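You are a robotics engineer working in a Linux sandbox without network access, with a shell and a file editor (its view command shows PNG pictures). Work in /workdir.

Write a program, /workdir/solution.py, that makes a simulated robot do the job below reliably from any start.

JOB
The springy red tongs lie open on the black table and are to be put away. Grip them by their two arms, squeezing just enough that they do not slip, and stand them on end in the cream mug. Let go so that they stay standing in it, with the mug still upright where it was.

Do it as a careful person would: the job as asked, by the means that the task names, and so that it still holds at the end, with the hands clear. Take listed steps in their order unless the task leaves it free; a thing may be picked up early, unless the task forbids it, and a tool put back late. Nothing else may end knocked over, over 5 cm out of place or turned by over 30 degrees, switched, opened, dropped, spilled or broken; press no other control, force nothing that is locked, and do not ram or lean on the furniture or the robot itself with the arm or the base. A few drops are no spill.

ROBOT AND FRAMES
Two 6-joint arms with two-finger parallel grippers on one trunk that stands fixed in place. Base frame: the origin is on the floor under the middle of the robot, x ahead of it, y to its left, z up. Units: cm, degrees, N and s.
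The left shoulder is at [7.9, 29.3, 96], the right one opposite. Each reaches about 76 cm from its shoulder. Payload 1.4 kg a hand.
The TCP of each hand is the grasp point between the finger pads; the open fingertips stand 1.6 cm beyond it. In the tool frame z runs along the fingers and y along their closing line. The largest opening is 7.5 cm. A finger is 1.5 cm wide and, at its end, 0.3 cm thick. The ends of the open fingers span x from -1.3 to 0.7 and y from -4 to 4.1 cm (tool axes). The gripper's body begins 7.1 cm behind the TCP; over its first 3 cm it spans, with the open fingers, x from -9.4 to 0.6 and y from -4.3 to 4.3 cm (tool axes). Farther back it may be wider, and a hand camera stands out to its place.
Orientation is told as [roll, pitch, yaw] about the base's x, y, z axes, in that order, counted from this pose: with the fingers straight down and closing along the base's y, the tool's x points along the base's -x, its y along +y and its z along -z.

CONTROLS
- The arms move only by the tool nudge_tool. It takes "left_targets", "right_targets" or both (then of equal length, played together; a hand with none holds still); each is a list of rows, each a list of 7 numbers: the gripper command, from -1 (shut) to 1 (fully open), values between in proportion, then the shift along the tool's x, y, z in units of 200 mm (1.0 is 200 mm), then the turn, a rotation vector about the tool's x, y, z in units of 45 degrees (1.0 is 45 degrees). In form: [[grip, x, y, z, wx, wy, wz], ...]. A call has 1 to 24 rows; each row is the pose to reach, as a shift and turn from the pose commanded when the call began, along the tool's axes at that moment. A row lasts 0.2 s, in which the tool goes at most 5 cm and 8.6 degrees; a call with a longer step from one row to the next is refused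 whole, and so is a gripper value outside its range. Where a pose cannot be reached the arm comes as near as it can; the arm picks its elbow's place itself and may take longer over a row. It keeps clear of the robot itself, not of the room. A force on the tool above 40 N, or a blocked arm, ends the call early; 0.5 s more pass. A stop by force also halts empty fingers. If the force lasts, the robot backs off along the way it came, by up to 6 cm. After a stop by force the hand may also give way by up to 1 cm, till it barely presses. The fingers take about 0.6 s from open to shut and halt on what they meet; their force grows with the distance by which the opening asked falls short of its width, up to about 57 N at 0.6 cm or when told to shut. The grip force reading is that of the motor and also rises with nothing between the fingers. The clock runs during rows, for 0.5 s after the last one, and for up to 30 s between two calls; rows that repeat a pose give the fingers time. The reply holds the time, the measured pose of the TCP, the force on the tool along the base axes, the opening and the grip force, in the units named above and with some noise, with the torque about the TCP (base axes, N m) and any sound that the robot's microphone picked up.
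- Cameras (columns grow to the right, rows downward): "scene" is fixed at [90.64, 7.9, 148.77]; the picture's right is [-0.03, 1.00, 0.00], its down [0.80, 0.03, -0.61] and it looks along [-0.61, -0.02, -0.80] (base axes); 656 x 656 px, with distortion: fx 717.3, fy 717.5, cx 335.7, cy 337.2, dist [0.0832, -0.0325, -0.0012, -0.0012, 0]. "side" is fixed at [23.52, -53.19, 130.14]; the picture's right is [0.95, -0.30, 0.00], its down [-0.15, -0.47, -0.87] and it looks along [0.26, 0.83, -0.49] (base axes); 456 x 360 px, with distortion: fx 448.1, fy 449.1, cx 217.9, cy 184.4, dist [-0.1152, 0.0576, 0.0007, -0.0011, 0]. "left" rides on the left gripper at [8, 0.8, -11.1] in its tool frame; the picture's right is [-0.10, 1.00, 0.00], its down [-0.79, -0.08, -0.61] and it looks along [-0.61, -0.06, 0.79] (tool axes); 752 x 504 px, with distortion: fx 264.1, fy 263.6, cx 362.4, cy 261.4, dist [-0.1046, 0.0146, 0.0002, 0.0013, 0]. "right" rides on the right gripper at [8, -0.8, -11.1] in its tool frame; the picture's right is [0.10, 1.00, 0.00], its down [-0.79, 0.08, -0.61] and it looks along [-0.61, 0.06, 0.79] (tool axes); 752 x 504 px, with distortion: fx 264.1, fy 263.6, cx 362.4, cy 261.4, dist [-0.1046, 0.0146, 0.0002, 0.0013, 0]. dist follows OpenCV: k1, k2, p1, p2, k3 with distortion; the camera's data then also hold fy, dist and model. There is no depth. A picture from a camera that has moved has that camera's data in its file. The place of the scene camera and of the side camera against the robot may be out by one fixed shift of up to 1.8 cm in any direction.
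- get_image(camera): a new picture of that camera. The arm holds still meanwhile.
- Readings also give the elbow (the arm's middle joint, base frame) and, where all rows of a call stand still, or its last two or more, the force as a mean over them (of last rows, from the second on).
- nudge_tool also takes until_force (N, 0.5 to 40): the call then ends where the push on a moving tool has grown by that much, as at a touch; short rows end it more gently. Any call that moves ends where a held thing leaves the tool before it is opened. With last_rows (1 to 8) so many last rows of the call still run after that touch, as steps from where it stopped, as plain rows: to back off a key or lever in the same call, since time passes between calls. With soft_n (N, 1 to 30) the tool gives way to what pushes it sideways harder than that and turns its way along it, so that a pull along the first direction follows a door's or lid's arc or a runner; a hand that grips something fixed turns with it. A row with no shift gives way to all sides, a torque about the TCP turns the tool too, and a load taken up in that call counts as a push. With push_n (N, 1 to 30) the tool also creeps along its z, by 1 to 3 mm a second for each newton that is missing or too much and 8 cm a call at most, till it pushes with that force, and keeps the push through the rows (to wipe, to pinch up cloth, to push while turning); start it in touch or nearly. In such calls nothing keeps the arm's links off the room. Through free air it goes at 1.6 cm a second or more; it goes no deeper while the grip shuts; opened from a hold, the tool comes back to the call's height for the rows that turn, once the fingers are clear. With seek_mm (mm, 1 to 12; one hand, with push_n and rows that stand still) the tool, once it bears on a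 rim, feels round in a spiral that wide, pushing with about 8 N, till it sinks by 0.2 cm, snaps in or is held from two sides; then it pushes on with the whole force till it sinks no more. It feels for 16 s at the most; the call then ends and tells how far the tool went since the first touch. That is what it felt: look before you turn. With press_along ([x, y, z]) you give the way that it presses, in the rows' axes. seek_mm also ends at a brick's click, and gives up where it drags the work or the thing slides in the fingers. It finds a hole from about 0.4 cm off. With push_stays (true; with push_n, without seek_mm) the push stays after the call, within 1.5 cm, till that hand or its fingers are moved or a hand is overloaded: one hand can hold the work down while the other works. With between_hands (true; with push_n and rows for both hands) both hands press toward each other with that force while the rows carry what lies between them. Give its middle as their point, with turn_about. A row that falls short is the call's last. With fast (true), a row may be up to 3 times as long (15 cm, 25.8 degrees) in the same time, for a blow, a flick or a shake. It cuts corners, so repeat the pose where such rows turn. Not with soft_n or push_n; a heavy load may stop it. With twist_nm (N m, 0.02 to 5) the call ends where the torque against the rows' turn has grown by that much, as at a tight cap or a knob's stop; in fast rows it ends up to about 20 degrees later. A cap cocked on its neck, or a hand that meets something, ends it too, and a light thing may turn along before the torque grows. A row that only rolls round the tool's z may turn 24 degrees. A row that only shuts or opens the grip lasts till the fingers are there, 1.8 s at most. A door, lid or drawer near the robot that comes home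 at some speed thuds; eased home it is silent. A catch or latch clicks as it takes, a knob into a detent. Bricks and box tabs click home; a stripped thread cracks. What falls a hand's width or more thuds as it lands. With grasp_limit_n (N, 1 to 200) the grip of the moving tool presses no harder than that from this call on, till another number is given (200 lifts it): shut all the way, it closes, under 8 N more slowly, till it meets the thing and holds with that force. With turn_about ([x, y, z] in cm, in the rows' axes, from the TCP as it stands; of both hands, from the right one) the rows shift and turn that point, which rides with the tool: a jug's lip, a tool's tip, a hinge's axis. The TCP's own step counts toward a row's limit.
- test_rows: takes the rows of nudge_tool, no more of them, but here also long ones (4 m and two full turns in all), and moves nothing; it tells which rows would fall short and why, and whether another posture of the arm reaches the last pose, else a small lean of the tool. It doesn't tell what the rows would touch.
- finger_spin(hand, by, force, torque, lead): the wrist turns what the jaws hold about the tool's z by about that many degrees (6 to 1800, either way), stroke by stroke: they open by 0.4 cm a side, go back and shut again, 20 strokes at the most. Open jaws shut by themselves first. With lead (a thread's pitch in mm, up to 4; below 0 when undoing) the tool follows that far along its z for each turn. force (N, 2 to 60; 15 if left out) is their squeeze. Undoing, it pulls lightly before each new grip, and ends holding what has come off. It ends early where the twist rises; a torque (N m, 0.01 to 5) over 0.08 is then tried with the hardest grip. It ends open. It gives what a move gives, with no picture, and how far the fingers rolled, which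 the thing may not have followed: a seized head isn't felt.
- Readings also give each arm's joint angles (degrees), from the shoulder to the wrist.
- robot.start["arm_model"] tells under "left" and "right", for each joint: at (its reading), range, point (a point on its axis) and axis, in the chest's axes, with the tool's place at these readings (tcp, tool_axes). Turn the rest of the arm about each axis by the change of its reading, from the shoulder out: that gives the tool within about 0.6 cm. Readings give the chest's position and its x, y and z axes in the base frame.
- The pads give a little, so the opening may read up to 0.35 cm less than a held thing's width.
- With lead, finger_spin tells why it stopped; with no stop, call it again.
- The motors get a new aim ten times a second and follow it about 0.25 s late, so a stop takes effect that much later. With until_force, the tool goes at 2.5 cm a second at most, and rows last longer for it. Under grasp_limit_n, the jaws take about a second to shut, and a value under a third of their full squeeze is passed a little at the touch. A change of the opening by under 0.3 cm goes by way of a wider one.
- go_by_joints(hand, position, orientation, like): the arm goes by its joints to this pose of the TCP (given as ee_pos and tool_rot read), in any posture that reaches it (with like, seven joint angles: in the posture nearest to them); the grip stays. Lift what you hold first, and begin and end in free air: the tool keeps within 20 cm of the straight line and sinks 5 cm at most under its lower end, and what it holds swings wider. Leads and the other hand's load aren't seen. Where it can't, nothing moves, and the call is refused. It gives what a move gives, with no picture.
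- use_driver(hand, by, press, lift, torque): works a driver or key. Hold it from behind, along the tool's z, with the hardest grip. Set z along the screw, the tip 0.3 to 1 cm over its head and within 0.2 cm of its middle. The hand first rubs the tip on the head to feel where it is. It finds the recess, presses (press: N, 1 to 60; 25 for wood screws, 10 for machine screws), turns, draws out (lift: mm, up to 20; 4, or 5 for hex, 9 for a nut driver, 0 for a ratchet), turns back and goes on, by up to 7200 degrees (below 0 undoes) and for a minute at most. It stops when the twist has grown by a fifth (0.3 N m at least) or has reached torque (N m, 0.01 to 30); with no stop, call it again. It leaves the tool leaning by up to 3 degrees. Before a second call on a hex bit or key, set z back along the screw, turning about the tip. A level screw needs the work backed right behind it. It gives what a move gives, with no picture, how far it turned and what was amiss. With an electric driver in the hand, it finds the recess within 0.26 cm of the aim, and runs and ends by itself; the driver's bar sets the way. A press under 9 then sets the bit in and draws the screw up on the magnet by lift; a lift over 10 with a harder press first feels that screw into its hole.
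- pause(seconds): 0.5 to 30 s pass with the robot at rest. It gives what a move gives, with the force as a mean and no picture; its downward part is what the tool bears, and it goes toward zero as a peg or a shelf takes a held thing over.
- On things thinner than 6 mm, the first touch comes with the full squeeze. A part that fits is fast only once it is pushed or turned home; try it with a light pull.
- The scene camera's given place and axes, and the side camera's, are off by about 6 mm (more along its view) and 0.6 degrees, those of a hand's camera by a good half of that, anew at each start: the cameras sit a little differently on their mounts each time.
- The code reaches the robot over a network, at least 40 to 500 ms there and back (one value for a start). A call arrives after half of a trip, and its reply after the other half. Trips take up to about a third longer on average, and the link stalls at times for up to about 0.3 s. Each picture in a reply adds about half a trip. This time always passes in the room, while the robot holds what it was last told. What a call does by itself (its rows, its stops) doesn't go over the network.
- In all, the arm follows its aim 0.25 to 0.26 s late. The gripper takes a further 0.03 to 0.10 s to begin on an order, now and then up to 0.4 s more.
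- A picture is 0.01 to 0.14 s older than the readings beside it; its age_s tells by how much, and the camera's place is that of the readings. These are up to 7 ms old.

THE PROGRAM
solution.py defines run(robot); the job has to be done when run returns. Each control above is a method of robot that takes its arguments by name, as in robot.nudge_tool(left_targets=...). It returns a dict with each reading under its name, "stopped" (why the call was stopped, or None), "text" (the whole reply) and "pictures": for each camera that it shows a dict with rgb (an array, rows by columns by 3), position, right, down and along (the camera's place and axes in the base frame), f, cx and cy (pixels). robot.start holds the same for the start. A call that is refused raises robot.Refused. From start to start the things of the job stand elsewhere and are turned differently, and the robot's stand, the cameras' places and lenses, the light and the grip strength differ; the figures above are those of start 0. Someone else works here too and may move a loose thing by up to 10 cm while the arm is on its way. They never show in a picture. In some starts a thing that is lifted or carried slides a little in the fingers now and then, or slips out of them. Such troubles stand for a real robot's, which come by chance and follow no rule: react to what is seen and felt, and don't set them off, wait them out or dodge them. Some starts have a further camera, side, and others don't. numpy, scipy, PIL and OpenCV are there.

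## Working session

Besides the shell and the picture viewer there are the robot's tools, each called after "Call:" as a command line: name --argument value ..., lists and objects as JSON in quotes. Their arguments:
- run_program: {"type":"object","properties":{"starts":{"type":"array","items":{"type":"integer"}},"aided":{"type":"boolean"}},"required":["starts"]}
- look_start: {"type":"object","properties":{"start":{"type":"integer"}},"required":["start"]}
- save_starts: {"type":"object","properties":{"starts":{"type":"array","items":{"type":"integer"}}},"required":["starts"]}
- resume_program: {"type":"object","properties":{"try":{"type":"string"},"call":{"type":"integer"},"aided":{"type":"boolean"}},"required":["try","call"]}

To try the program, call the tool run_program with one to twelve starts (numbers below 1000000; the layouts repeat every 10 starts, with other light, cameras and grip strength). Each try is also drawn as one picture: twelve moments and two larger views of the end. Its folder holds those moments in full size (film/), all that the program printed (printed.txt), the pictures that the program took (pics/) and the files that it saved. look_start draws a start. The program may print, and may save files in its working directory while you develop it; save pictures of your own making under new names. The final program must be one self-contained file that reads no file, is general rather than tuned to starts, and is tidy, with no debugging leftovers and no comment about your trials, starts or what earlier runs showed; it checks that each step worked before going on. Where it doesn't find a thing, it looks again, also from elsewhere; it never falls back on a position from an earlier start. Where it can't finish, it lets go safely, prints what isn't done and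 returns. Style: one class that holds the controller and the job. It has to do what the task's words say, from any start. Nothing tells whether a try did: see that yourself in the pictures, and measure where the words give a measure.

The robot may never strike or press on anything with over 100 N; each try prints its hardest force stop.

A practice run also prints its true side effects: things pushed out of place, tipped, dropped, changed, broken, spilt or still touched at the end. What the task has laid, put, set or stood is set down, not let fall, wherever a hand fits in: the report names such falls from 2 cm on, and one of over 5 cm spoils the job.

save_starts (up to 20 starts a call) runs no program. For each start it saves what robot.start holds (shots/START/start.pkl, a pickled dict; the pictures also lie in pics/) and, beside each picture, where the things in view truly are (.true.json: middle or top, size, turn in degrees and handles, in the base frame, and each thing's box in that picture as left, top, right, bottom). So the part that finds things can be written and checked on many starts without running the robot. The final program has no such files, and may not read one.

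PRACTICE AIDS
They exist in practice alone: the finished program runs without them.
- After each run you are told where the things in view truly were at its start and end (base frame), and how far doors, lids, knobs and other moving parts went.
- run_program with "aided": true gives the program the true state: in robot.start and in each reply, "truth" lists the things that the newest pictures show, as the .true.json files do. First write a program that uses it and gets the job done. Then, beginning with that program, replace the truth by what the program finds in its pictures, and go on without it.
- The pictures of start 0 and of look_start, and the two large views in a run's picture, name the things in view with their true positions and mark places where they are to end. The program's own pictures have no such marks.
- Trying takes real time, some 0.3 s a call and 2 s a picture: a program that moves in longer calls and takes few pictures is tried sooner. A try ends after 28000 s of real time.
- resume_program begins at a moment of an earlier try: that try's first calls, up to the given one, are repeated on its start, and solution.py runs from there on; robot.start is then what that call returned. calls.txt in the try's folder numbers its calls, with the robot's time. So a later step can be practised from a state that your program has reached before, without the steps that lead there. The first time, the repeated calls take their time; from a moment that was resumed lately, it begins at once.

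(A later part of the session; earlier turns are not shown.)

View /workdir/dev/a.png

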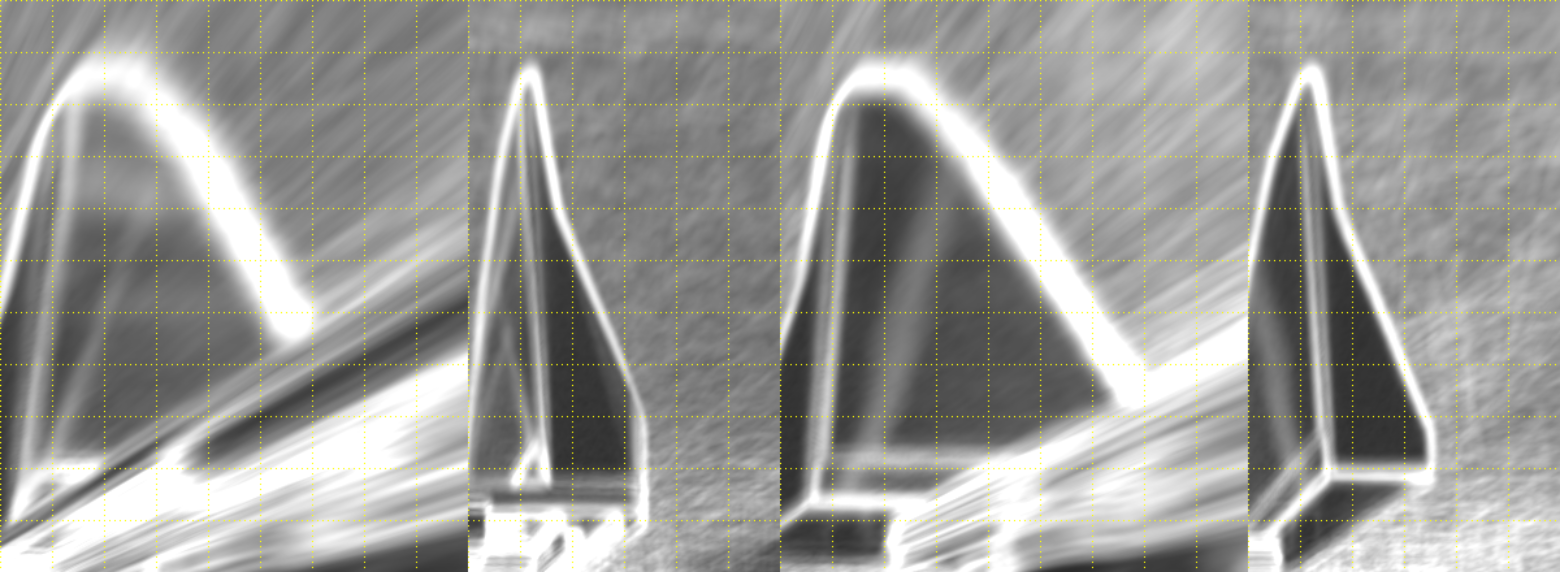

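```bash
cd /workdir/dev && ls && cat mk.sh && cat p0_head.py && cat p1_see.py
```

```text
a.png
base.py
calib.py
calib2.py
cam.py
col.py
col2.py
e1.py
e2.py
e3.py
ed.py
f1.py
f2.py
f3.py
kin.py
lg.sh
mk.sh
mont.py
ov.py
p0_head.py
p1_see.py
p2_plan.py
p3_job.py
p4_dev.py
reach.py
t1.py
t2.py
util.py
#!/bin/bash
cd /workdir/dev
if [ "$1" = final ]; then cat p0_head.py p1_see.py p2_plan.py p3_job.py > ../solution.py
else cat p0_head.py p1_see.py p2_plan.py p3_job.py p4_dev.py > ../solution.py
  [ "$1" = noside ] && sed -i 's/^NO_SIDE = False/NO_SIDE = True/' ../solution.py
fi
python3 -m py_compile ../solution.py; python3 -m pyflakes ../solution.py 2>/dev/null; wc -l ../solution.py
"""Stand the springy red tongs, heads down, in the cream mug.

Units are cm, degrees and N. A pose is a pair (position, rotation matrix) in the
base frame. The tongs' frame has its origin in the hinge, x towards the heads and
z along the hinge pin.
"""
from itertools import product
from types import SimpleNamespace

import cv2
import numpy as np
from scipy.optimize import least_squares
from scipy.spatial import cKDTree
from scipy.spatial.transform import Rotation

TABLE_Z = 76.0
MUG_RADIUS, MUG_HEIGHT, MUG_FLOOR, MUG_HANDLE_REACH = 3.95, 9.5, 0.7, 7.7
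TONGS_LENGTH = 19.7          # hinge to the end of the heads
TONGS_HALF_HEIGHT = 1.5      # hinge pin's middle above the table
TONGS_OPEN = 6.6             # angle of each arm when nothing squeezes them
GRIP_AT = 8.5                # from the hinge: close to the balance point, and above the mug's rim
TONGS_SHUT = 1.3             # fingers' opening round the shut tongs
SQUEEZE = 9.0                # lightest grip limit that bends the spring in
MOST_SQUEEZE = 15.0
UP = np.array([0.0, 0.0, 1.0])


def turn(axes, *angles):
    """Rotation matrices for turns about the named fixed axes, one after the other."""
    angles = np.stack(np.broadcast_arrays(*angles), -1)
    turns = Rotation.from_euler(axes, angles.reshape(-1, len(axes)), degrees=True)
    return turns.as_matrix().reshape(angles.shape[:-1] + (3, 3))


def spin(vector):
    """Rotation matrix of a rotation vector in degrees."""
    return Rotation.from_rotvec(vector, degrees=True).as_matrix()


def spin_of(matrix):
    """Rotation vector in degrees of a rotation matrix."""
    return Rotation.from_matrix(matrix).as_rotvec(degrees=True)


def place(points, pose):
    """Points of a body, in the base frame, for one pose or for a stack of poses."""
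    position, rotation = pose
    return points @ np.swapaxes(rotation, -1, -2) + np.asarray(position)[..., None, :]


def chain(outer, inner):
    """The pose that lies at `inner` in the frame of `outer`; either may be a stack."""
    return outer[0] + (outer[1] @ np.asarray(inner[0])[..., None])[..., 0], outer[1] @ inner[1]


def inverse(pose):
    return -pose[0] @ pose[1], pose[1].T


def shifted(pose, by):
    return pose[0] + by, pose[1]


def backed(pose, by):
    """A tool's pose, drawn back along its fingers."""
    return shifted(pose, -by * pose[1][..., 2])


def distance(one, other):
    """How far apart two poses (or stacks of them) are, with two degrees counting as a centimetre."""
    twist = spin_of(one[1] @ np.swapaxes(other[1], -1, -2))
    return np.maximum(np.linalg.norm(one[0] - other[0], axis=-1), np.linalg.norm(twist, axis=-1) / 2)


def circle(radius, count):
    angle = np.linspace(0, 2 * np.pi, count, endpoint=False)
    return radius * np.c_[np.cos(angle), np.sin(angle), np.zeros(count)]


def grid(*axes):
    """Every combination of the given values, one a row."""
    return np.stack(np.meshgrid(*axes, indexing="ij"), -1).reshape(-1, len(axes))


# ---------------------------------------------------------------- shapes

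def tongs_parts(opening):
    """The red parts of the tongs, each as the corners of a convex body."""
    grip = np.array([[s, 0.58 + t, w * h] for s, h in ((1.57, 0.84), (12.1, 0.76))
                     for t in (-0.22, 0.22) for w in (-1, 1)])
    oval = circle(1, 16)[:, [0, 2, 1]] * [1.65, 0, 1.42] + [TONGS_LENGTH - 1.65, 0.37, 0]
    neck = [[15.67, 0.51, -0.55], [15.67, 0.51, 0.55]]
    head = np.vstack([np.vstack([oval, neck]) + [0, t, 0] for t in (-0.12, 0.12)])
    parts = [np.vstack([circle(0.84, 16) + [-1.32, 0, w] for w in (-0.06, 0.06)])]
    for side in (-1, 1):
        swing = turn("z", side * opening).T
        parts += [grip * [1, side, 1] @ swing, head * [1, side, 1] @ swing,
                  np.vstack([circle(0.8, 16) + [0, 0, side * w] for w in (1.02, 1.44)])]
    return parts


MUG_PARTS = [np.vstack([circle(radius, 40) + [0, 0, z] for radius, z in
                        ((3.45, 0.0), (3.85, 0.7), (3.92, 2.0), (MUG_RADIUS, MUG_HEIGHT))])]


def lying(x, y, yaw, roll=0.0):
    """Pose of tongs that lie on the table: on edge, or (roll 90) on one arm."""
    if roll:
        return np.array([x, y, TABLE_Z + 0.85]), turn("xyz", roll, -TONGS_OPEN, yaw)
    return np.array([x, y, TABLE_Z + TONGS_HALF_HEIGHT]), turn("z", yaw)


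def standing(xy):
    return np.array([xy[0], xy[1], TABLE_Z]), np.eye(3)


# ---------------------------------------------------------------- pictures

RED_HALO = 0.6         # pixels by which red spreads past its true outline
OUTLINE_POINTS = 160   # points spread over a body's outline


def make_view(picture, tcp=None):
    """Camera data and colour maps of a picture; tcp is given for a hand's camera."""
    rgb = cv2.GaussianBlur(np.asarray(picture["rgb"], np.float32), (0, 0), 0.7)
    grey = (np.ptp(rgb, axis=2) < 0.25 * rgb.max(2)) & (rgb[..., 1] > 30) & (rgb[..., 1] < 220)
    if grey.any():
        rgb = rgb / np.median(rgb[grey] / rgb[grey][:, 1:2], axis=0)
    r, g, b = np.moveaxis(rgb, 2, 0)
    ruddy = (r - np.maximum(g, b)) / (r + 15)
    off_hue = np.maximum(np.abs(g - b - 0.02 * r) - 0.015 * r - 1, 0) / (r + 15)
    yellow = (np.minimum(r, g) - b) / (g + 30)
    neutral = np.clip((0.24 - np.abs(r - g) / (g + 30)) / 0.08, 0, 1)
    return SimpleNamespace(
        origin=np.array(picture["position"], float), tcp=tcp, size=np.array(r.shape[::-1]),
        axes=np.array([picture["right"], picture["down"], picture["along"]], float).T,
        focal=np.array([picture["f"], picture.get("fy", picture["f"])]),
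        centre=np.array([picture["cx"], picture["cy"]]), dist=picture.get("dist", np.zeros(5)),
        red=np.clip((ruddy - 4 * off_hue - 0.12) / 0.5, 0, 1),
        floor=((ruddy > 0.27) & (g - b > 0.055 * r)).astype(np.float32),
        cream=neutral * np.maximum(np.clip(yellow / 0.07, 0, 1), np.clip((g - 215) / 50, 0, 1)),
        tone=np.dstack([g, 3 * (g - b), r - g]) / (cv2.dilate(g, np.ones((11, 11))) + 30)[..., None],
        light=np.log(g + 20),
        vivid=np.ptp(rgb, axis=2) / (rgb.max(2) + 30))


def project(view, points):
    """Pixels of points in the base frame; far outside the picture for those out of sight."""
    local = (points - view.origin) @ view.axes
    depth = np.maximum(local[..., 2], 1e-3)
    x, y = local[..., 0] / depth, local[..., 1] / depth
    k1, k2, p1, p2, k3 = view.dist
    r2 = np.minimum(x * x + y * y, 4 * ((view.size / 2 / view.focal) ** 2).sum())
    gain = 1 + r2 * (k1 + r2 * (k2 + r2 * k3))
    bent = np.stack([x * gain + p2 * r2, y * gain + p1 * r2], -1)
    near = np.clip(np.stack([x, y], -1), -3, 3)
    bent += 2 * near * (near @ [p2, p1])[..., None]
    return np.clip(bent * view.focal + view.centre, -3000, 3000)


def in_picture(view, pixels, border=3):
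    return ((pixels > border) & (pixels < view.size - 1 - border)).all(-1)


def sample(image, pixels):
    """Interpolated values of a map at an array of pixels of any shape."""
    flat = pixels.reshape(-1, 2).astype(np.float32)
    padded = np.vstack([flat, np.zeros((1024 - len(flat) % 1024, 2), np.float32)])
    values = cv2.remap(image, padded.reshape(-1, 1024, 2), None, cv2.INTER_LINEAR,
                       borderMode=cv2.BORDER_REPLICATE)
    return values.reshape(len(padded), -1)[:len(flat)].reshape(pixels.shape[:-1] + image.shape[2:])


def outline(view, parts, pose):
    """Points on a body's visible outline: in its own frame, as pixels, and the outward normals."""
    corners = [project(view, place(part, pose)).astype(np.float32) for part in parts]
    hulls = [cv2.convexHull(c, returnPoints=False)[:, 0] for c in corners]
    step = max(0.5, sum(cv2.arcLength(c[h], True) for c, h in zip(corners, hulls)) / OUTLINE_POINTS)
    found = []
    for k, (part, corner, hull) in enumerate(zip(parts, corners, hulls)):
        sides = corner[np.roll(hull, -1)] - corner[hull]
        lengths = np.linalg.norm(sides, axis=1) + 1e-6
        ends = np.cumsum(lengths)
        along = np.arange(step / 2, ends[-1], step)
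        side = np.searchsorted(ends, along)
        back = ((ends[side] - along) / lengths[side])[:, None]
        points = back * part[hull[side]] + (1 - back) * part[np.roll(hull, -1)[side]]
        pixels = project(view, place(points, pose))
        normals = (sides / lengths[:, None])[side] @ [[0, -1], [1, 0]]
        free = [all(j == k or cv2.pointPolygonTest(c[h], tuple(p), False) < 0
                    for j, (c, h) in enumerate(zip(corners, hulls))) for p in pixels + 2 * normals]
        found.append(np.c_[points, pixels, normals][np.array(free, bool) & in_picture(view, pixels)])
    found = np.vstack(found)
    return found[:, :3], found[:, 3:5], found[:, 5:]


def red_edge(view, pixels, normals, gap=1.0):
    """How much redder it is just inside these outline pixels than just outside (0 to 1)."""
    edge = pixels + RED_HALO * normals
    return sample(view.red, edge - gap * normals) - sample(view.red, edge + gap * normals)


def mug_edge(view, pixels, normals, gap=1.2):
    """How strong a colour step lies at these outline pixels; less where the inside is darker."""
    step = sample(view.tone, pixels - gap * normals) - sample(view.tone, pixels + gap * normals)
    return 1.5 * np.sqrt(np.linalg.norm(step, axis=-1)) * np.where(step[..., 0] > 0, 1.0, 0.7) - 0.2


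def slide_outline(view, edge, pixels, normals, reach, turns=(0,), scales=(1.0,)):
    """The outline, shifted, turned and scaled in the picture to where it fits best; and its score."""
    middle, best = pixels.mean(0), (-np.inf,)
    shifts = grid(*[np.arange(-reach, reach + 0.1, 2.0)] * 2)[:, None]
    for angle, scale in product(turns, scales):
        twist = turn("z", angle)[:2, :2].T
        moved = middle + scale * (pixels - middle) @ twist
        scores = edge(view, moved[::2] + shifts, (normals @ twist)[::2], 2.0).mean(1)
        if scores.max() > best[0]:
            best = scores.max(), moved + shifts[scores.argmax()], normals @ twist
    return best[1], best[2], best[0]


def snap(view, edge, pixels, normals, reach):
    """The nearest clear edge across each outline pixel, and whether there is one."""
    offsets = np.arange(-reach, reach + 0.1, 0.25)
    strength = edge(view, pixels[:, None] + offsets[:, None] * normals[:, None], normals[:, None])
    best = (strength * (1 - 0.5 * (offsets / reach) ** 2)).argmax(1)
    clear = (strength[np.arange(len(best)), best] > 0.25) & (best > 0) & (best < len(offsets) - 1)
    return pixels + offsets[best, None] * normals, clear


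def support(view, edge, parts, pose):
    """Share of a body's outline in the picture that lies on edges, and the number of such points."""
    _, pixels, normals = outline(view, parts, pose)
    if len(pixels) < 20:
        return 0.0, 0
    clear = snap(view, edge, pixels, normals, 2.0)[1]
    return clear.mean(), clear.sum()


# ---------------------------------------------------------------- finding things

WORK_AREA = (24.0, 86.0), (-48.0, 48.0)


def table_map(view, image, height, cell):
    """A picture map laid out on a level plane, with the cells' places and which are in sight."""
    xs, ys = (np.arange(low, high, cell) for low, high in WORK_AREA)
    cells = grid(xs, ys, [height]).reshape(len(xs), len(ys), 3)
    pixels = project(view, cells)
    seen = in_picture(view, pixels)
    return sample(image, pixels) * seen, cells, seen


def guess_tongs(view, count=3, cell=0.4):
    """Likely (x, y, yaw) of tongs on the table, by laying a V over the red in a picture."""
    red, cells, _ = table_map(view, cv2.dilate(view.red, np.ones((2, 2))), TABLE_Z + TONGS_HALF_HEIGHT, cell)
    red = cv2.GaussianBlur(red, (0, 0), 0.8)
    along = np.r_[np.arange(1.5, 12.1, 0.5), np.arange(16, 19.6, 0.5)]
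    marks = [(s, side * (0.55 + 0.113 * s + out), weight) for s in along for side in (-1, 1)
             for out, weight in ((0, 1), (2.6, -0.8))]
    marks += [(13.9, side * 2.1, -4) for side in (-1, 1)] + [(-1.3, 0, 4), (0, 0, 4), (-4, 0, -4)]
    marks += [(s, 0, -2) for s in (17, 18, 19)]
    marks, half, found = np.array(marks), int(14 / cell), []
    for yaw in range(0, 360, 4):
        spots = np.rint((marks[:, :2] - [9, 0]) @ turn("z", yaw)[:2, :2].T / cell).astype(int) + half
        pattern = np.zeros((2 * half + 1,) * 2, np.float32)
        np.add.at(pattern, tuple(spots.T), marks[:, 2])
        scores = cv2.filter2D(red, -1, pattern, borderType=cv2.BORDER_CONSTANT)
        middle = cells.reshape(-1, 3)[scores.argmax()]
        found.append((scores.max(), *(middle - 9 * turn("z", yaw)[:, 0])[:2], yaw))
    guesses = []
    for score, x, y, yaw in sorted(found, reverse=True):
        if score > 8 and all(abs((yaw - other[2] + 180) % 360 - 180) > 10 for other in guesses):
            guesses.append((x, y, yaw))
    return guesses[:count]


def guess_mug(view, near=None, count=6, cell=1.0):
    """Likely (x, y) of the mug, by where a cream patch of its size stands out."""
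    places = grid(*(np.arange(low, high, cell) for low, high in WORK_AREA), [TABLE_Z])
    if near is not None:
        places = places[np.linalg.norm(places[:, :2] - near, axis=1) < 16]
    places = places[in_picture(view, project(view, places + [0, 0, MUG_HEIGHT / 2]))]
    if not len(places):
        return []
    toward = view.origin - places
    steep = np.abs(toward[:, 2:]) / np.linalg.norm(toward, axis=1, keepdims=True)
    aside = np.cross(toward, UP)
    aside /= np.linalg.norm(aside, axis=1, keepdims=True) + 1e-9
    away = np.cross(aside, UP)

    def ring(grow):
        arc = circle(1, 20)[:, None]
        rim = (arc[..., 1:2] > 0) * MUG_HEIGHT + arc[..., 1:2] * grow * np.sqrt(1 - steep ** 2)
        arcs = (MUG_RADIUS + grow) * arc[..., :1] * aside + (MUG_RADIUS + grow * steep) * arc[..., 1:2] * away
        walls = [side * (MUG_RADIUS + grow) * aside + z * UP for side in (-1, 1) for z in (2, 4, 6, 8)]
        return project(view, places + np.concatenate([arcs + rim * UP, walls]))

    cream, light = (cv2.GaussianBlur(m, (0, 0), 1.5) for m in (view.cream, view.light))
    inner, outer = ring(-1.0), ring(1.2)
    scores = (sample(cream, inner) - 0.7 * sample(cream, outer)
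              + 0.5 * np.clip(sample(light, inner) - sample(light, outer), -0.3, 0.6)).mean(0)
    guesses = []
    while len(guesses) < count and scores.max() > 0.12:
        guesses.append(places[scores.argmax(), :2])
        scores[np.linalg.norm(places[:, :2] - guesses[-1], axis=1) < 3] = 0
    return guesses


def mug_likeness(view, xy):
    """How well a picture shows an upright mug here (0 to 1): its outline, colour and smooth wall."""
    _, pixels, normals = outline(view, MUG_PARTS, standing(xy))
    if len(pixels) < 30:
        return 0.0
    edges = np.clip(mug_edge(view, pixels, normals) / 0.4, 0, 1).mean()
    inside = np.vstack([circle(radius, 12) + [0, 0, z] for radius in (1.2, 2.6) for z in (3, 7, MUG_HEIGHT)])
    pixels = project(view, place(inside, standing(xy)))
    cream = (sample(view.cream, pixels) * in_picture(view, pixels)).mean()
    facing = np.degrees(np.arctan2(*(view.origin[:2] - xy)[::-1])) + np.arange(-60, 61, 10)
    wall = place(grid([MUG_RADIUS], [0], np.arange(1.5, 8.6, 1)), (standing(xy)[0], turn("z", facing)))
    smooth = (np.abs(np.diff(sample(view.light, project(view, wall)), 2)) < 0.06).mean()
    return edges * min(1, cream / 0.5) * min(1, smooth / 0.7)


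def handle_heading(views, xy):
    """Direction in which the mug's handle points, or None where no picture shows it."""
    loop = np.array([[5, 0, 8.1], [6.2, 0, 7.7], [7.1, 0, 6.6], [7.2, 0, 5.2], [6.5, 0, 3.8], [5.2, 0, 2.6]])
    headings = np.arange(0, 360, 10)
    total, weight = np.zeros(len(headings)), np.full(len(headings), 3.0)
    for view in views:
        body = cv2.convexHull(project(view, place(MUG_PARTS[0], standing(xy))).astype(np.float32))
        pixels = project(view, place(loop, (standing(xy)[0], turn("z", headings))))
        clear = np.array([[cv2.pointPolygonTest(body, tuple(p), True) < -2 for p in row] for row in pixels])
        clear &= in_picture(view, pixels)
        total += ((sample(view.cream, pixels) - 0.3) * clear).sum(1)
        weight += clear.sum(1)
    return headings[(total / weight).argmax()]


# ---------------------------------------------------------------- measuring things

def corrected(view, error):
    """The view with its camera moved by an error: a shift, and a turn about the hand or itself."""
    pivot = view.origin if view.tcp is None else view.tcp
    twist = spin(error[3:])
    return SimpleNamespace(**{**vars(view), "axes": twist @ view.axes,
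                              "origin": pivot + twist @ (view.origin - pivot) + error[:3]})


def body(parts, edge, pose, spread, pivot=(0, 0, 0), turns=(0,), reach=0):
    """A thing to be fitted: its guessed pose, and how far it may shift and turn from that (base axes)."""
    return SimpleNamespace(parts=parts, edge=edge, pose=pose, spread=np.array(spread, float),
                           pivot=place(np.array([pivot], float), pose)[0], turns=turns, reach=reach)


def moved(thing, change):
    twist = spin(change[3:])
    return thing.pivot + twist @ (thing.pose[0] - thing.pivot) + change[:3], twist @ thing.pose[1]


def fit(views, things, errors=None):
    """Fit the things' outlines to the pictures, and with them each camera's error.

    Returns the things' poses and the cameras' errors.
    """
    spread = np.array([t.spread for t in things] + [[1, 1, 1, 0.4, 0.4, 0.4] if v.tcp is None
                                                    else [0.6, 0.6, 0.6, 3, 3, 3] for v in views])
    free, values = spread > 0, np.zeros(spread.shape)
    if errors is not None:
        values[len(things):] = errors

    def state(vector):
        values[free] = vector * spread[free]
        return ([moved(t, change) for t, change in zip(things, values)],
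                [corrected(v, error) for v, error in zip(views, values[len(things):])])

    def misfit(vector):
        poses, cameras = state(vector)
        gaps = np.concatenate([[]] + [((project(cameras[v], place(points, poses[t])) - edges) * normals).sum(1)
                                      for v, t, points, edges, normals in matches])
        return np.r_[0.6 * soft * np.sign(gaps) * np.sqrt(np.log1p((gaps / soft) ** 2)), vector]

    vector = values[free] / spread[free]
    for round_, reach in enumerate((5, 8, 5, 3, 2.5)):
        poses, cameras = state(vector)
        matches, soft = [], 20 if round_ == 0 else reach / 2.5
        for (v, camera), (t, thing) in product(enumerate(cameras), enumerate(things)):
            points, pixels, normals = outline(camera, thing.parts, poses[t])
            if len(points) < 20:
                continue
            if round_ == 0 and thing.reach:
                pixels, normals, score = slide_outline(camera, thing.edge, pixels, normals, thing.reach,
                                                       thing.turns, (0.95, 1.0, 1.05))
                if score < 0.15:
                    continue
            edges, clear = snap(camera, thing.edge, pixels, normals, reach)
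            if clear.mean() > 0.15:
                matches.append((v, t, points[clear], edges[clear], normals[clear]))
        vector = least_squares(misfit, vector, max_nfev=8).x
    return state(vector)[0], values[len(things):]


def measure_lying_tongs(view, near=None):
    """Pose of the tongs on the table as one picture shows them, with that camera's error; or None."""
    def guesses():
        if near is not None:
            yield near
        yield from (lying(*guess) for guess in guess_tongs(view))

    parts, best = tongs_parts(TONGS_OPEN), None
    for guess in guesses():
        thing = body(parts, red_edge, guess, [5, 5, 0, 0, 0, 10], (9, 0, 0), (-4, -2, 0, 2, 4), 12)
        (pose,), (error,) = fit([view], [thing])
        share, count = support(corrected(view, error), red_edge, parts, pose)
        if share > 0.5 and count > 55 and (best is None or count > best.count):
            best = SimpleNamespace(pose=pose, error=error, share=share, count=count)
        if share > 0.85:
            break
    return best


def sight_mug(view, near=None):
    """Place of the mug as one picture shows it, with that camera's error; or None."""
    best = None
    for guess in guess_mug(view, near):
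        (pose,), (error,) = fit([view], [body(MUG_PARTS, mug_edge, standing(guess), [5, 5, 0, 0, 0, 0], reach=10)])
        score = mug_likeness(corrected(view, error), pose[0][:2])
        if score > 0.3 and (best is None or score > best.score):
            best = SimpleNamespace(xy=pose[0][:2], view=view, error=error, score=score)
        if score > 0.75:
            break
    return best


def measure_mug(views, near=None):
    """The upright mug where the pictures agree on it, with those pictures and their cameras' errors; or None."""
    sightings = [sighting for view in views if (sighting := sight_mug(view, near))]
    groups = [[other for other in sightings if np.linalg.norm(other.xy - one.xy) < 5] for one in sightings]
    votes = [sum(sighting.score ** 2 for sighting in group) for group in groups]
    if max(votes, default=0) < 0.4:
        return None
    group = groups[np.argmax(votes)]
    xy = np.average([s.xy for s in group], 0, [s.score ** 2 * (1 if s.view.tcp is None else 0.3) for s in group])
    views, errors = [s.view for s in group], [s.error + np.r_[xy - s.xy, 0, 0, 0, 0] for s in group]
    return SimpleNamespace(xy=xy, views=views, errors=errors,
                           handle=handle_heading(list(map(corrected, views, errors)), xy))


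def measure_raised_tongs(views, guess, opening, beside=(), errors=None):
    """Pose of tongs that are off the table and may have swung from the guess; None if they aren't seen.

    Things beside them are fitted in the same pictures, so that the cameras' errors cancel between them.
    """
    parts, best = tongs_parts(opening), None
    for swing in (0, 14, -14, 28, -28, 42):
        twist = turn("y", swing)
        start = chain(guess, ([GRIP_AT, 0, 0] - GRIP_AT * twist[:, 0], twist))
        tongs = body(parts, red_edge, start, [1, 1, 1, 8, 8, 4], (GRIP_AT, 0, 0), (-8, -4, 0, 4, 8), 26)
        (pose, *others), fitted = fit(views, [tongs, *beside], errors)
        cameras = list(map(corrected, views, fitted))
        shares = np.array([support(camera, red_edge, parts, pose)[1] / OUTLINE_POINTS for camera in cameras])
        if best is None or shares.sum() > best.shares.sum():
            best = SimpleNamespace(pose=pose, others=others, errors=fitted, shares=shares)
        if (shares > 0.45).sum() >= min(2, len(views)):
            break
    return best if best.shares.max() > 0.3 else None


def measure_over_mug(mug, guess, opening):
    """Tongs over or in the mug: how high and how far from its axis their heads are, and their tilt; or None."""
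    seen = measure_raised_tongs(mug.views, guess, opening, errors=mug.errors,
                                beside=[body(MUG_PARTS, mug_edge, standing(mug.xy), [5, 5, 0, 0, 0, 0])])
    if seen is not None:
        heads, seen.xy = seen.pose[0] + TONGS_LENGTH * seen.pose[1][:, 0], seen.others[0][0][:2]
        seen.height, seen.aside = heads[2] - TABLE_Z, np.linalg.norm(heads[:2] - seen.xy)
        seen.tilt = np.degrees(np.arccos(-seen.pose[1][2, 0]))
    return seen


def table_survey(views):
    """Where the table begins (x), and the places on it that coloured things take up."""
    edge, taken = WORK_AREA[0][0], [np.zeros((0, 2))]
    for view in views:
        floor, cells, _ = table_map(view, view.floor, TABLE_Z, 0.5)
        floor = cv2.morphologyEx((floor > 0.9).astype(np.uint8), cv2.MORPH_OPEN, np.ones((5, 15), np.uint8))
        count, labels, stats, _ = cv2.connectedComponentsWithStats(floor)
        for k in range(1, count):
            if stats[k, cv2.CC_STAT_AREA] > 400:
                edge = max(edge, cells[labels == k][:, 0].max())
        foreign = (view.vivid > 0.35) & (cv2.dilate(np.maximum(view.red, view.floor), np.ones((9, 9))) < 0.3)
        vivid = (table_map(view, foreign.astype(np.float32), TABLE_Z, 0.5)[0] > 0.9).astype(np.uint8)
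        taken.append(cells[cv2.erode(vivid, np.ones((4, 4), np.uint8)) > 0][::4, :2])
    return SimpleNamespace(edge=edge, taken=np.vstack(taken))
```

```bash
cd /workdir/dev && cat p2_plan.py
```

```text
# ---------------------------------------------------------------- the arms

JOINTS = [0, 1, 3, 4, 5, 6]   # the third of the seven readings is a fixed joint
FINGERS_DOWN = np.diag([-1.0, 1.0, -1.0])

# Balls (x, y, z, radius) in the tool frame that cover the open fingers, the gripper and its camera.
HAND_BALLS = np.array(
    [[x, side * y, z, r] for side in (-1, 1) for x, y, z, r in
     ((-0.7, 3.4, -1.2, 1.2), (-1.5, 3.8, -3.8, 2.0), (-1.8, 4.4, -7.0, 2.4), (-6.8, 3.6, -8.0, 2.6))]
    + [[-4.4, 0, -9.5, 4.2], [-4.4, 0, -13.5, 3.8], [-4.4, 0, -17, 4.0], [3.5, 0, -12, 1.5], [8.5, 0, -11.9, 2.2]])
TONGS_BALLS = np.array([[s, 0, 0, 1.5] for s in (-1, 3, 12, 15, TONGS_LENGTH - 1.4)])


def make_arm(start, hand):
    """An arm's joint axes and link lengths from the robot's own model of it."""
    model = start["arm_model"][hand]
    chest = np.array(start["chest position"], float), np.array(start["chest axes"], float).T
    axes = np.array(model["axis"])[JOINTS] @ chest[1].T
    low, high = np.array(model["range"])[JOINTS].T
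    arm = SimpleNamespace(
        side=1 if hand == "left" else -1, at=np.array(model["at"])[JOINTS], low=low, high=high,
        axes=axes / np.linalg.norm(axes, axis=1, keepdims=True),
        points=place(np.array(model["point"])[JOINTS], chest),
        tool=chain(chest, (model["tcp"], Rotation.from_matrix(np.array(model["tool_axes"]).T).as_matrix())))
    (tcp, _), (base, shoulder, elbow, wrist, swivel, _) = forward(arm, np.array([0, 0, 90, 0, 90, 0.0]))
    forearm = wrist - elbow
    arm.base, arm.shoulder = base, np.array([shoulder[0] - base[0], shoulder[2]])
    arm.upper, arm.fore = elbow[2] - shoulder[2], np.hypot(forearm[0], forearm[2])
    arm.crook = np.arctan2(forearm[2], forearm[0])
    arm.wrist, arm.grasp = swivel[0] - wrist[0], np.array([wrist[2] - tcp[2], 0, tcp[0] - swivel[0]])
    return arm


def forward(arm, angles):
    """The tool's pose and a point on each joint's axis, for one set of joint angles or a stack."""
    pose, points = (np.zeros(angles.shape[:-1] + (3,)), np.eye(3)), []
    for k, (axis, point) in enumerate(zip(arm.axes, arm.points)):
        points.append(chain(pose, (point, np.eye(3)))[0])
        twist = spin((angles[..., k, None] - arm.at[k]) * axis)
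        pose = chain(pose, (point - twist @ point, twist))
    return chain(pose, arm.tool), np.stack(points, -2)


def backward(arm, pose):
    """Joint angles for a tool pose or a stack, and their slack: degrees to spare, below 0 if out of reach."""
    position, rotation = pose
    fingers, closing = rotation[..., 2], rotation[..., 1]
    centre = position - rotation @ arm.grasp - arm.base * [1, 1, 0]
    azimuth = np.arctan2(centre[..., 1], centre[..., 0])
    outward = np.stack([np.cos(azimuth), np.sin(azimuth), 0 * azimuth], -1)
    across = np.cross(UP, outward)
    pitch = np.arctan2((fingers * outward).sum(-1), fingers[..., 2])
    out = (centre * outward).sum(-1) - arm.wrist * np.sin(pitch) - arm.shoulder[0]
    high = centre[..., 2] - arm.wrist * np.cos(pitch) - arm.shoulder[1]
    span = np.hypot(out, high)
    bend = np.arccos(np.clip((span ** 2 - arm.upper ** 2 - arm.fore ** 2) / (2 * arm.upper * arm.fore), -1, 1))
    lift = np.arctan2(out, high) - np.arctan2(arm.fore * np.sin(bend), arm.upper + arm.fore * np.cos(bend))
    sideways = (fingers * across).sum(-1)
    level = across - sideways[..., None] * fingers
    roll = np.arctan2((np.cross(level, closing) * fingers).sum(-1), (level * closing).sum(-1))
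    angles = np.degrees(np.stack([
        -arm.side * azimuth, lift, bend + arm.crook, (pitch - lift - bend - arm.crook + np.pi) % (2 * np.pi) - np.pi,
        np.pi / 2 + arm.side * np.arcsin(np.clip(sideways, -1, 1)), -arm.side * roll], -1))
    slack = np.minimum(angles - arm.low, arm.high - angles) - [0, 0, 0, 0, 15, 0]
    return angles, np.minimum(slack.min(-1), 6 * (arm.upper + arm.fore - span))


def arm_balls(arm, angles, load=None):
    """Centres and radii of balls that cover an arm, and tongs that lie at `load` in its tool frame."""
    tool, points = forward(arm, angles)
    shoulder, elbow, wrist, swivel, flange = (points[..., k, :] for k in range(1, 6))
    links = [a + share * (b - a) for a, b in ((shoulder, elbow), (elbow, wrist)) for share in (0.25, 0.5, 0.75, 1)]
    motor = swivel + 0.5 * (swivel - (flange - 3.5 * tool[1][..., 2]))
    hand = HAND_BALLS if load is None else np.vstack(
        [HAND_BALLS, np.c_[place(TONGS_BALLS[:, :3], load), TONGS_BALLS[:, 3]]])
    return (np.concatenate([np.stack(links + [motor], -2), place(hand[:, :3], tool)], -2),
            np.r_[[4.8] * len(links), 3.6, hand[:, 3]])


def room_gap(balls, mug):
    """Least gap between balls and the table, the robot's stand and the mug."""
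    centres, radii = balls
    gaps = np.minimum(centres[..., 2] - TABLE_Z, np.hypot(np.maximum(centres[..., 0] - 14, 0),
                                                          np.maximum(centres[..., 2] - 90, 0)))
    if mug is not None:
        for out, radius, top in ((0, MUG_RADIUS, MUG_HEIGHT), (MUG_HANDLE_REACH - 1.5, 1.5, MUG_HEIGHT - 0.8)):
            middle = mug.xy + out * turn("z", mug.handle)[:2, 0]
            beside = np.linalg.norm(centres[..., :2] - middle, axis=-1) - radius
            gaps = np.minimum(gaps, np.hypot(np.maximum(beside, 0), np.maximum(centres[..., 2] - TABLE_Z - top, 0)))
    return (gaps - radii).min(-1)


def ball_gap(balls, others):
    """Least gap between balls (or each set in a stack of them) and one set of other balls."""
    apart = np.linalg.norm(balls[0][..., None, :] - others[0], axis=-1)
    return (apart - balls[1][:, None] - others[1]).min((-1, -2))


# ---------------------------------------------------------------- planning

HOVER = 11.0         # the hand looks at the tongs from this far back
RIM_GAP = 6.0        # heads over the rim as they are carried there; the soft arm hangs lower
RETREAT = 8.0        # the open hand draws back this far from the standing tongs
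READY_OPENING = 5.4  # of the fingers, as they go down round the two arms


def strain(arm, pose, mug, least_slack=6.0, least_gap=0.4):
    """Cost of each pose in a stack: low with joint travel and room to spare, infinite if it won't do."""
    angles, slack = backward(arm, pose)
    cost, fits = np.full(slack.shape, np.inf), slack > least_slack
    if fits.any():
        gap = room_gap(arm_balls(arm, angles[fits]), mug)
        cost[fits] = np.where(gap > least_gap, 3 * np.exp(-slack[fits] / 9) + 3 * np.exp(-np.maximum(gap, 0)), np.inf)
    return cost


def grip_pose(facing, pitch, bank):
    """The tool's pose in the tongs' frame for a grip across the two arms.

    facing is 1 with the hand's camera towards the heads, -1 with it towards the hinge.
    pitch points the fingers towards the heads; bank leans the hand to one side.
    """
    rotation = turn("zyx", 90 + 90 * np.asarray(facing), -np.asarray(pitch), bank) @ FINGERS_DOWN
    corners = grid([-1.0, 0.4], [-READY_OPENING / 2, READY_OPENING / 2], [1.6])
    lowest = place(corners, (np.zeros(3), rotation))[..., 2].min(-1)
    back = (0.35 - TONGS_HALF_HEIGHT - lowest) / -rotation[..., 2, 2]
    return [GRIP_AT, 0, 0] + 0.3 * rotation[..., 0] - back[..., None] * rotation[..., 2], rotation


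def upright(xy, heading, lean, height):
    """Pose of tongs, heads down on the mug's axis and so high over the table."""
    rotation = turn("yz", 90 + np.asarray(lean), heading)
    return np.r_[xy, TABLE_Z + height] - (TONGS_LENGTH - 3) * rotation[..., 0] + 3 * UP, rotation


def withdrawn(pose):
    """A tool's pose after it has left the standing tongs: level backwards and a little up."""
    level = pose[1][..., 2] * [1, 1, 0]
    return shifted(pose, -RETREAT * level / np.linalg.norm(level, axis=-1, keepdims=True) + 1.5 * UP)


def plan_stand(arm, grip, mug, least_slack=6.0, heading=None):
    """The best way to stand tongs, held at `grip`, in the mug: cost, heading and lean."""
    options = grid(np.arange(0, 360, 6.0), [-8, -4, 0, 4, 8])
    low = chain(upright(mug.xy, *options.T, MUG_FLOOR), grip)
    cost = (strain(arm, low, mug, least_slack) + 0.012 * options[:, 1] ** 2
            + 0.5 * strain(arm, shifted(low, (MUG_HEIGHT + RIM_GAP) * UP), mug, least_slack)
            + 0.3 * strain(arm, withdrawn(low), mug, 2.0))
    radial = mug.xy - arm.base[:2]
    cost += 1.2 * (1 - low[1][:, :2, 2] @ radial / np.linalg.norm(radial) / np.linalg.norm(low[1][:, :2, 2], axis=1))
    if heading is not None:
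        cost += np.abs((options[:, 0] - heading + 180) % 360 - 180) / 15
    best = cost.argmin()
    return SimpleNamespace(cost=cost[best], heading=options[best, 0], lean=options[best, 1])


def grip_cost(arm, tongs, options, mug, least_slack=6.0):
    """Cost of each grip (facing, pitch, bank) on lying tongs, or of one grip on a stack of them."""
    facing, pitch, bank = np.moveaxis(np.asarray(options, float), -1, 0)
    tool = chain(tongs, grip_pose(facing, pitch, bank))
    return (strain(arm, tool, mug, least_slack, 0.0) + 0.3 * strain(arm, backed(tool, HOVER), mug, 2.0)
            + (bank / 13) ** 2 + (pitch / 30) ** 2)


def plan_rest(arms, hand, grip, mug, table, near):
    """Where this hand had best lay the tongs down so that either can then take them to the mug."""
    spots = grid(np.arange(table.edge + 6, table.edge + 25, 3), np.arange(-28, 29, 4), np.arange(0, 360, 15.0))
    rotation = turn("z", spots[:, 2])
    rest = np.c_[spots[:, :2], np.full(len(spots), TABLE_Z + TONGS_HALF_HEIGHT)] - GRIP_AT * rotation[..., 0], rotation
    footprint = place(grid(np.arange(-2, 22, 3.0), [-3, 3], [0]), rest)[..., :2]
    free = (footprint[..., 0].min(1) > table.edge + 3) & (np.linalg.norm(footprint - mug.xy, axis=-1).min(1) > 9)
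    if len(table.taken):
        free &= cKDTree(table.taken).query(footprint)[0].min(1) > 5
    spots, rest = spots[free], (rest[0][free], rest[1][free])
    if not len(spots):
        return SimpleNamespace(cost=np.inf)
    tool = chain(rest, grip)
    cost = (strain(arms[hand], tool, mug, 6.0, 0.0) + 0.3 * strain(arms[hand], backed(tool, HOVER), mug, 2.0)
            + np.linalg.norm(spots[:, :2] - near[:2], axis=1) / 30)
    onward = np.full(len(spots), np.inf)
    for (name, arm), pitch in product(arms.items(), (5, 10, 15, 20)):
        stand = plan_stand(arm, grip_pose(1, pitch, 0), mug).cost
        for bank in (-10, 0, 10) if np.isfinite(stand) else ():
            onward = np.minimum(onward, stand + grip_cost(arm, rest, (1, pitch, bank), mug, 12.0) + 0.2 * (name != hand))
    best = (cost + onward).argmin()
    return SimpleNamespace(cost=cost[best] + onward[best], pose=(rest[0][best], rest[1][best]))


def plan_pick(arms, tongs, mug, table, least_slack=6.0, hands=("left", "right")):
    """The best hand and grip: straight to the mug if that is comfortable, else by way of a rest."""
    options = grid([1, -1], np.arange(-35, 36, 5), np.arange(-20, 21, 5))
    costs = {hand: grip_cost(arms[hand], tongs, options, mug, least_slack) for hand in hands}
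    plans = [SimpleNamespace(cost=np.inf)]
    for hand, pitch in product(hands, range(0, 31, 5)):
        cost = np.where((options[:, 0] == 1) & (options[:, 1] == pitch), costs[hand], np.inf)
        if np.isfinite(cost.min()):
            stand = plan_stand(arms[hand], grip_pose(1, pitch, 0), mug)
            plans.append(SimpleNamespace(cost=cost.min() + stand.cost, hand=hand, grip=options[cost.argmin()], direct=True))
    if min(plan.cost for plan in plans) > 7:
        for hand, facing in product(hands, (1, -1)):
            cost = np.where(options[:, 0] == facing, costs[hand], np.inf)
            if np.isfinite(cost.min()):
                grip = options[cost.argmin()]
                rest = plan_rest(arms, hand, grip_pose(facing, grip[1], 0), mug, table, tongs[0])
                plans.append(SimpleNamespace(cost=cost.min() + rest.cost + 1.5, hand=hand, grip=grip, direct=False))
    best = min(plans, key=lambda plan: plan.cost)
    return best if np.isfinite(best.cost) else None


def plan_watch(arm, mug, busy, seen_from):
    """A pose from which a free hand's camera sees the mug past the other arm's balls, and from a new side."""
    bearing, away, rise = grid(np.arange(0, 360, 8.0), [26, 31, 37, 44, 52, 60], [8, 14, 20]).T
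    target = np.r_[mug.xy, TABLE_Z + MUG_HEIGHT + 2]
    eye = target - away[:, None] * turn("z", bearing)[..., 0] + rise[:, None] * UP
    rotation = turn("yz", np.degrees(np.arctan2(rise, away)) + 20 - 90, bearing) @ FINGERS_DOWN
    pose = eye - rotation @ [8, 0, -11.1], rotation
    cost, angles = strain(arm, pose, mug, 5.0, 4.0), backward(arm, pose)[0]
    cost[pose[0][:, 0] > mug.xy[0] + 2] = np.inf
    for k in np.flatnonzero(np.isfinite(cost)):
        sight = np.vstack([np.linspace(eye[k], target + z * UP, 20)[:-2] for z in (-5, 0, 4)])
        hidden = max(0.0, 1.5 - ball_gap((sight, np.zeros(len(sight))), busy))
        gap = ball_gap(arm_balls(arm, angles[k]), busy)
        cost[k] += hidden + 3 * np.exp(-gap / 4) if gap > 4 else np.inf
    sight = (target - eye) / np.linalg.norm(target - eye, axis=1, keepdims=True)
    for origin in seen_from:
        cost += 1.5 * (sight @ (target - origin) / np.linalg.norm(target - origin)) ** 2
        cost += 3 * np.exp(-np.linalg.norm(eye - origin, axis=1) / 10)
    best = (cost + away / 15 + np.abs(rise - 14) / 20).argmin()
    return (pose[0][best], pose[1][best]) if np.isfinite(cost[best]) else None


def plan_route(arm, start, goal, mug, other, load=None):
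    """Joint angles along a clear way from start to goal, above the mug's height but for its ends; or None."""
    def gaps(way):
        centres, radii = balls = arm_balls(arm, way, load)
        return np.c_[room_gap(balls, mug), ball_gap(balls, other) - 1,
                     (centres[..., 2] - radii).min(-1) - TABLE_Z - MUG_HEIGHT + 2]

    share = np.linspace(0, 1, 61)[:, None]
    straight = start + share * (goal - start)
    first, last = gaps(straight[[0, -1]])
    climb = np.array([8, 8, 30])
    needed = np.minimum([5, 3, 5], np.minimum(first + climb * share, last + climb * (1 - share)) - 0.4)
    for raised, tucked, swung in sorted(product((0, 6, 12, 20, 30, 45), (0, 25), (0, 15, 30)), key=sum):
        for arch in (np.sin(np.pi * share), np.minimum(1, 5 * np.minimum(share, 1 - share))):
            way = np.clip(straight + arch * [-swung, -raised - tucked, tucked, 0, 0, 0], arm.low, arm.high)
            if (gaps(way) >= needed).all():
                return way
    return None


def apart(one, other):
    """How far the farther end of the tongs lies from its place in another pose."""
    ends = np.array([[0, 0, 0], [TONGS_LENGTH, 0, 0]])
    return np.linalg.norm(place(ends, one) - place(ends, other), axis=1).max()


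def as_read(pose, error):
    """What the readings say when a hand with this error truly has the pose."""
    return pose[0] - error[:3], spin(error[3:]).T @ pose[1]


def as_true(pose, error):
    """The pose that a hand with this error truly has when the readings say this."""
    return pose[0] + error[:3], spin(error[3:]) @ pose[1]
```

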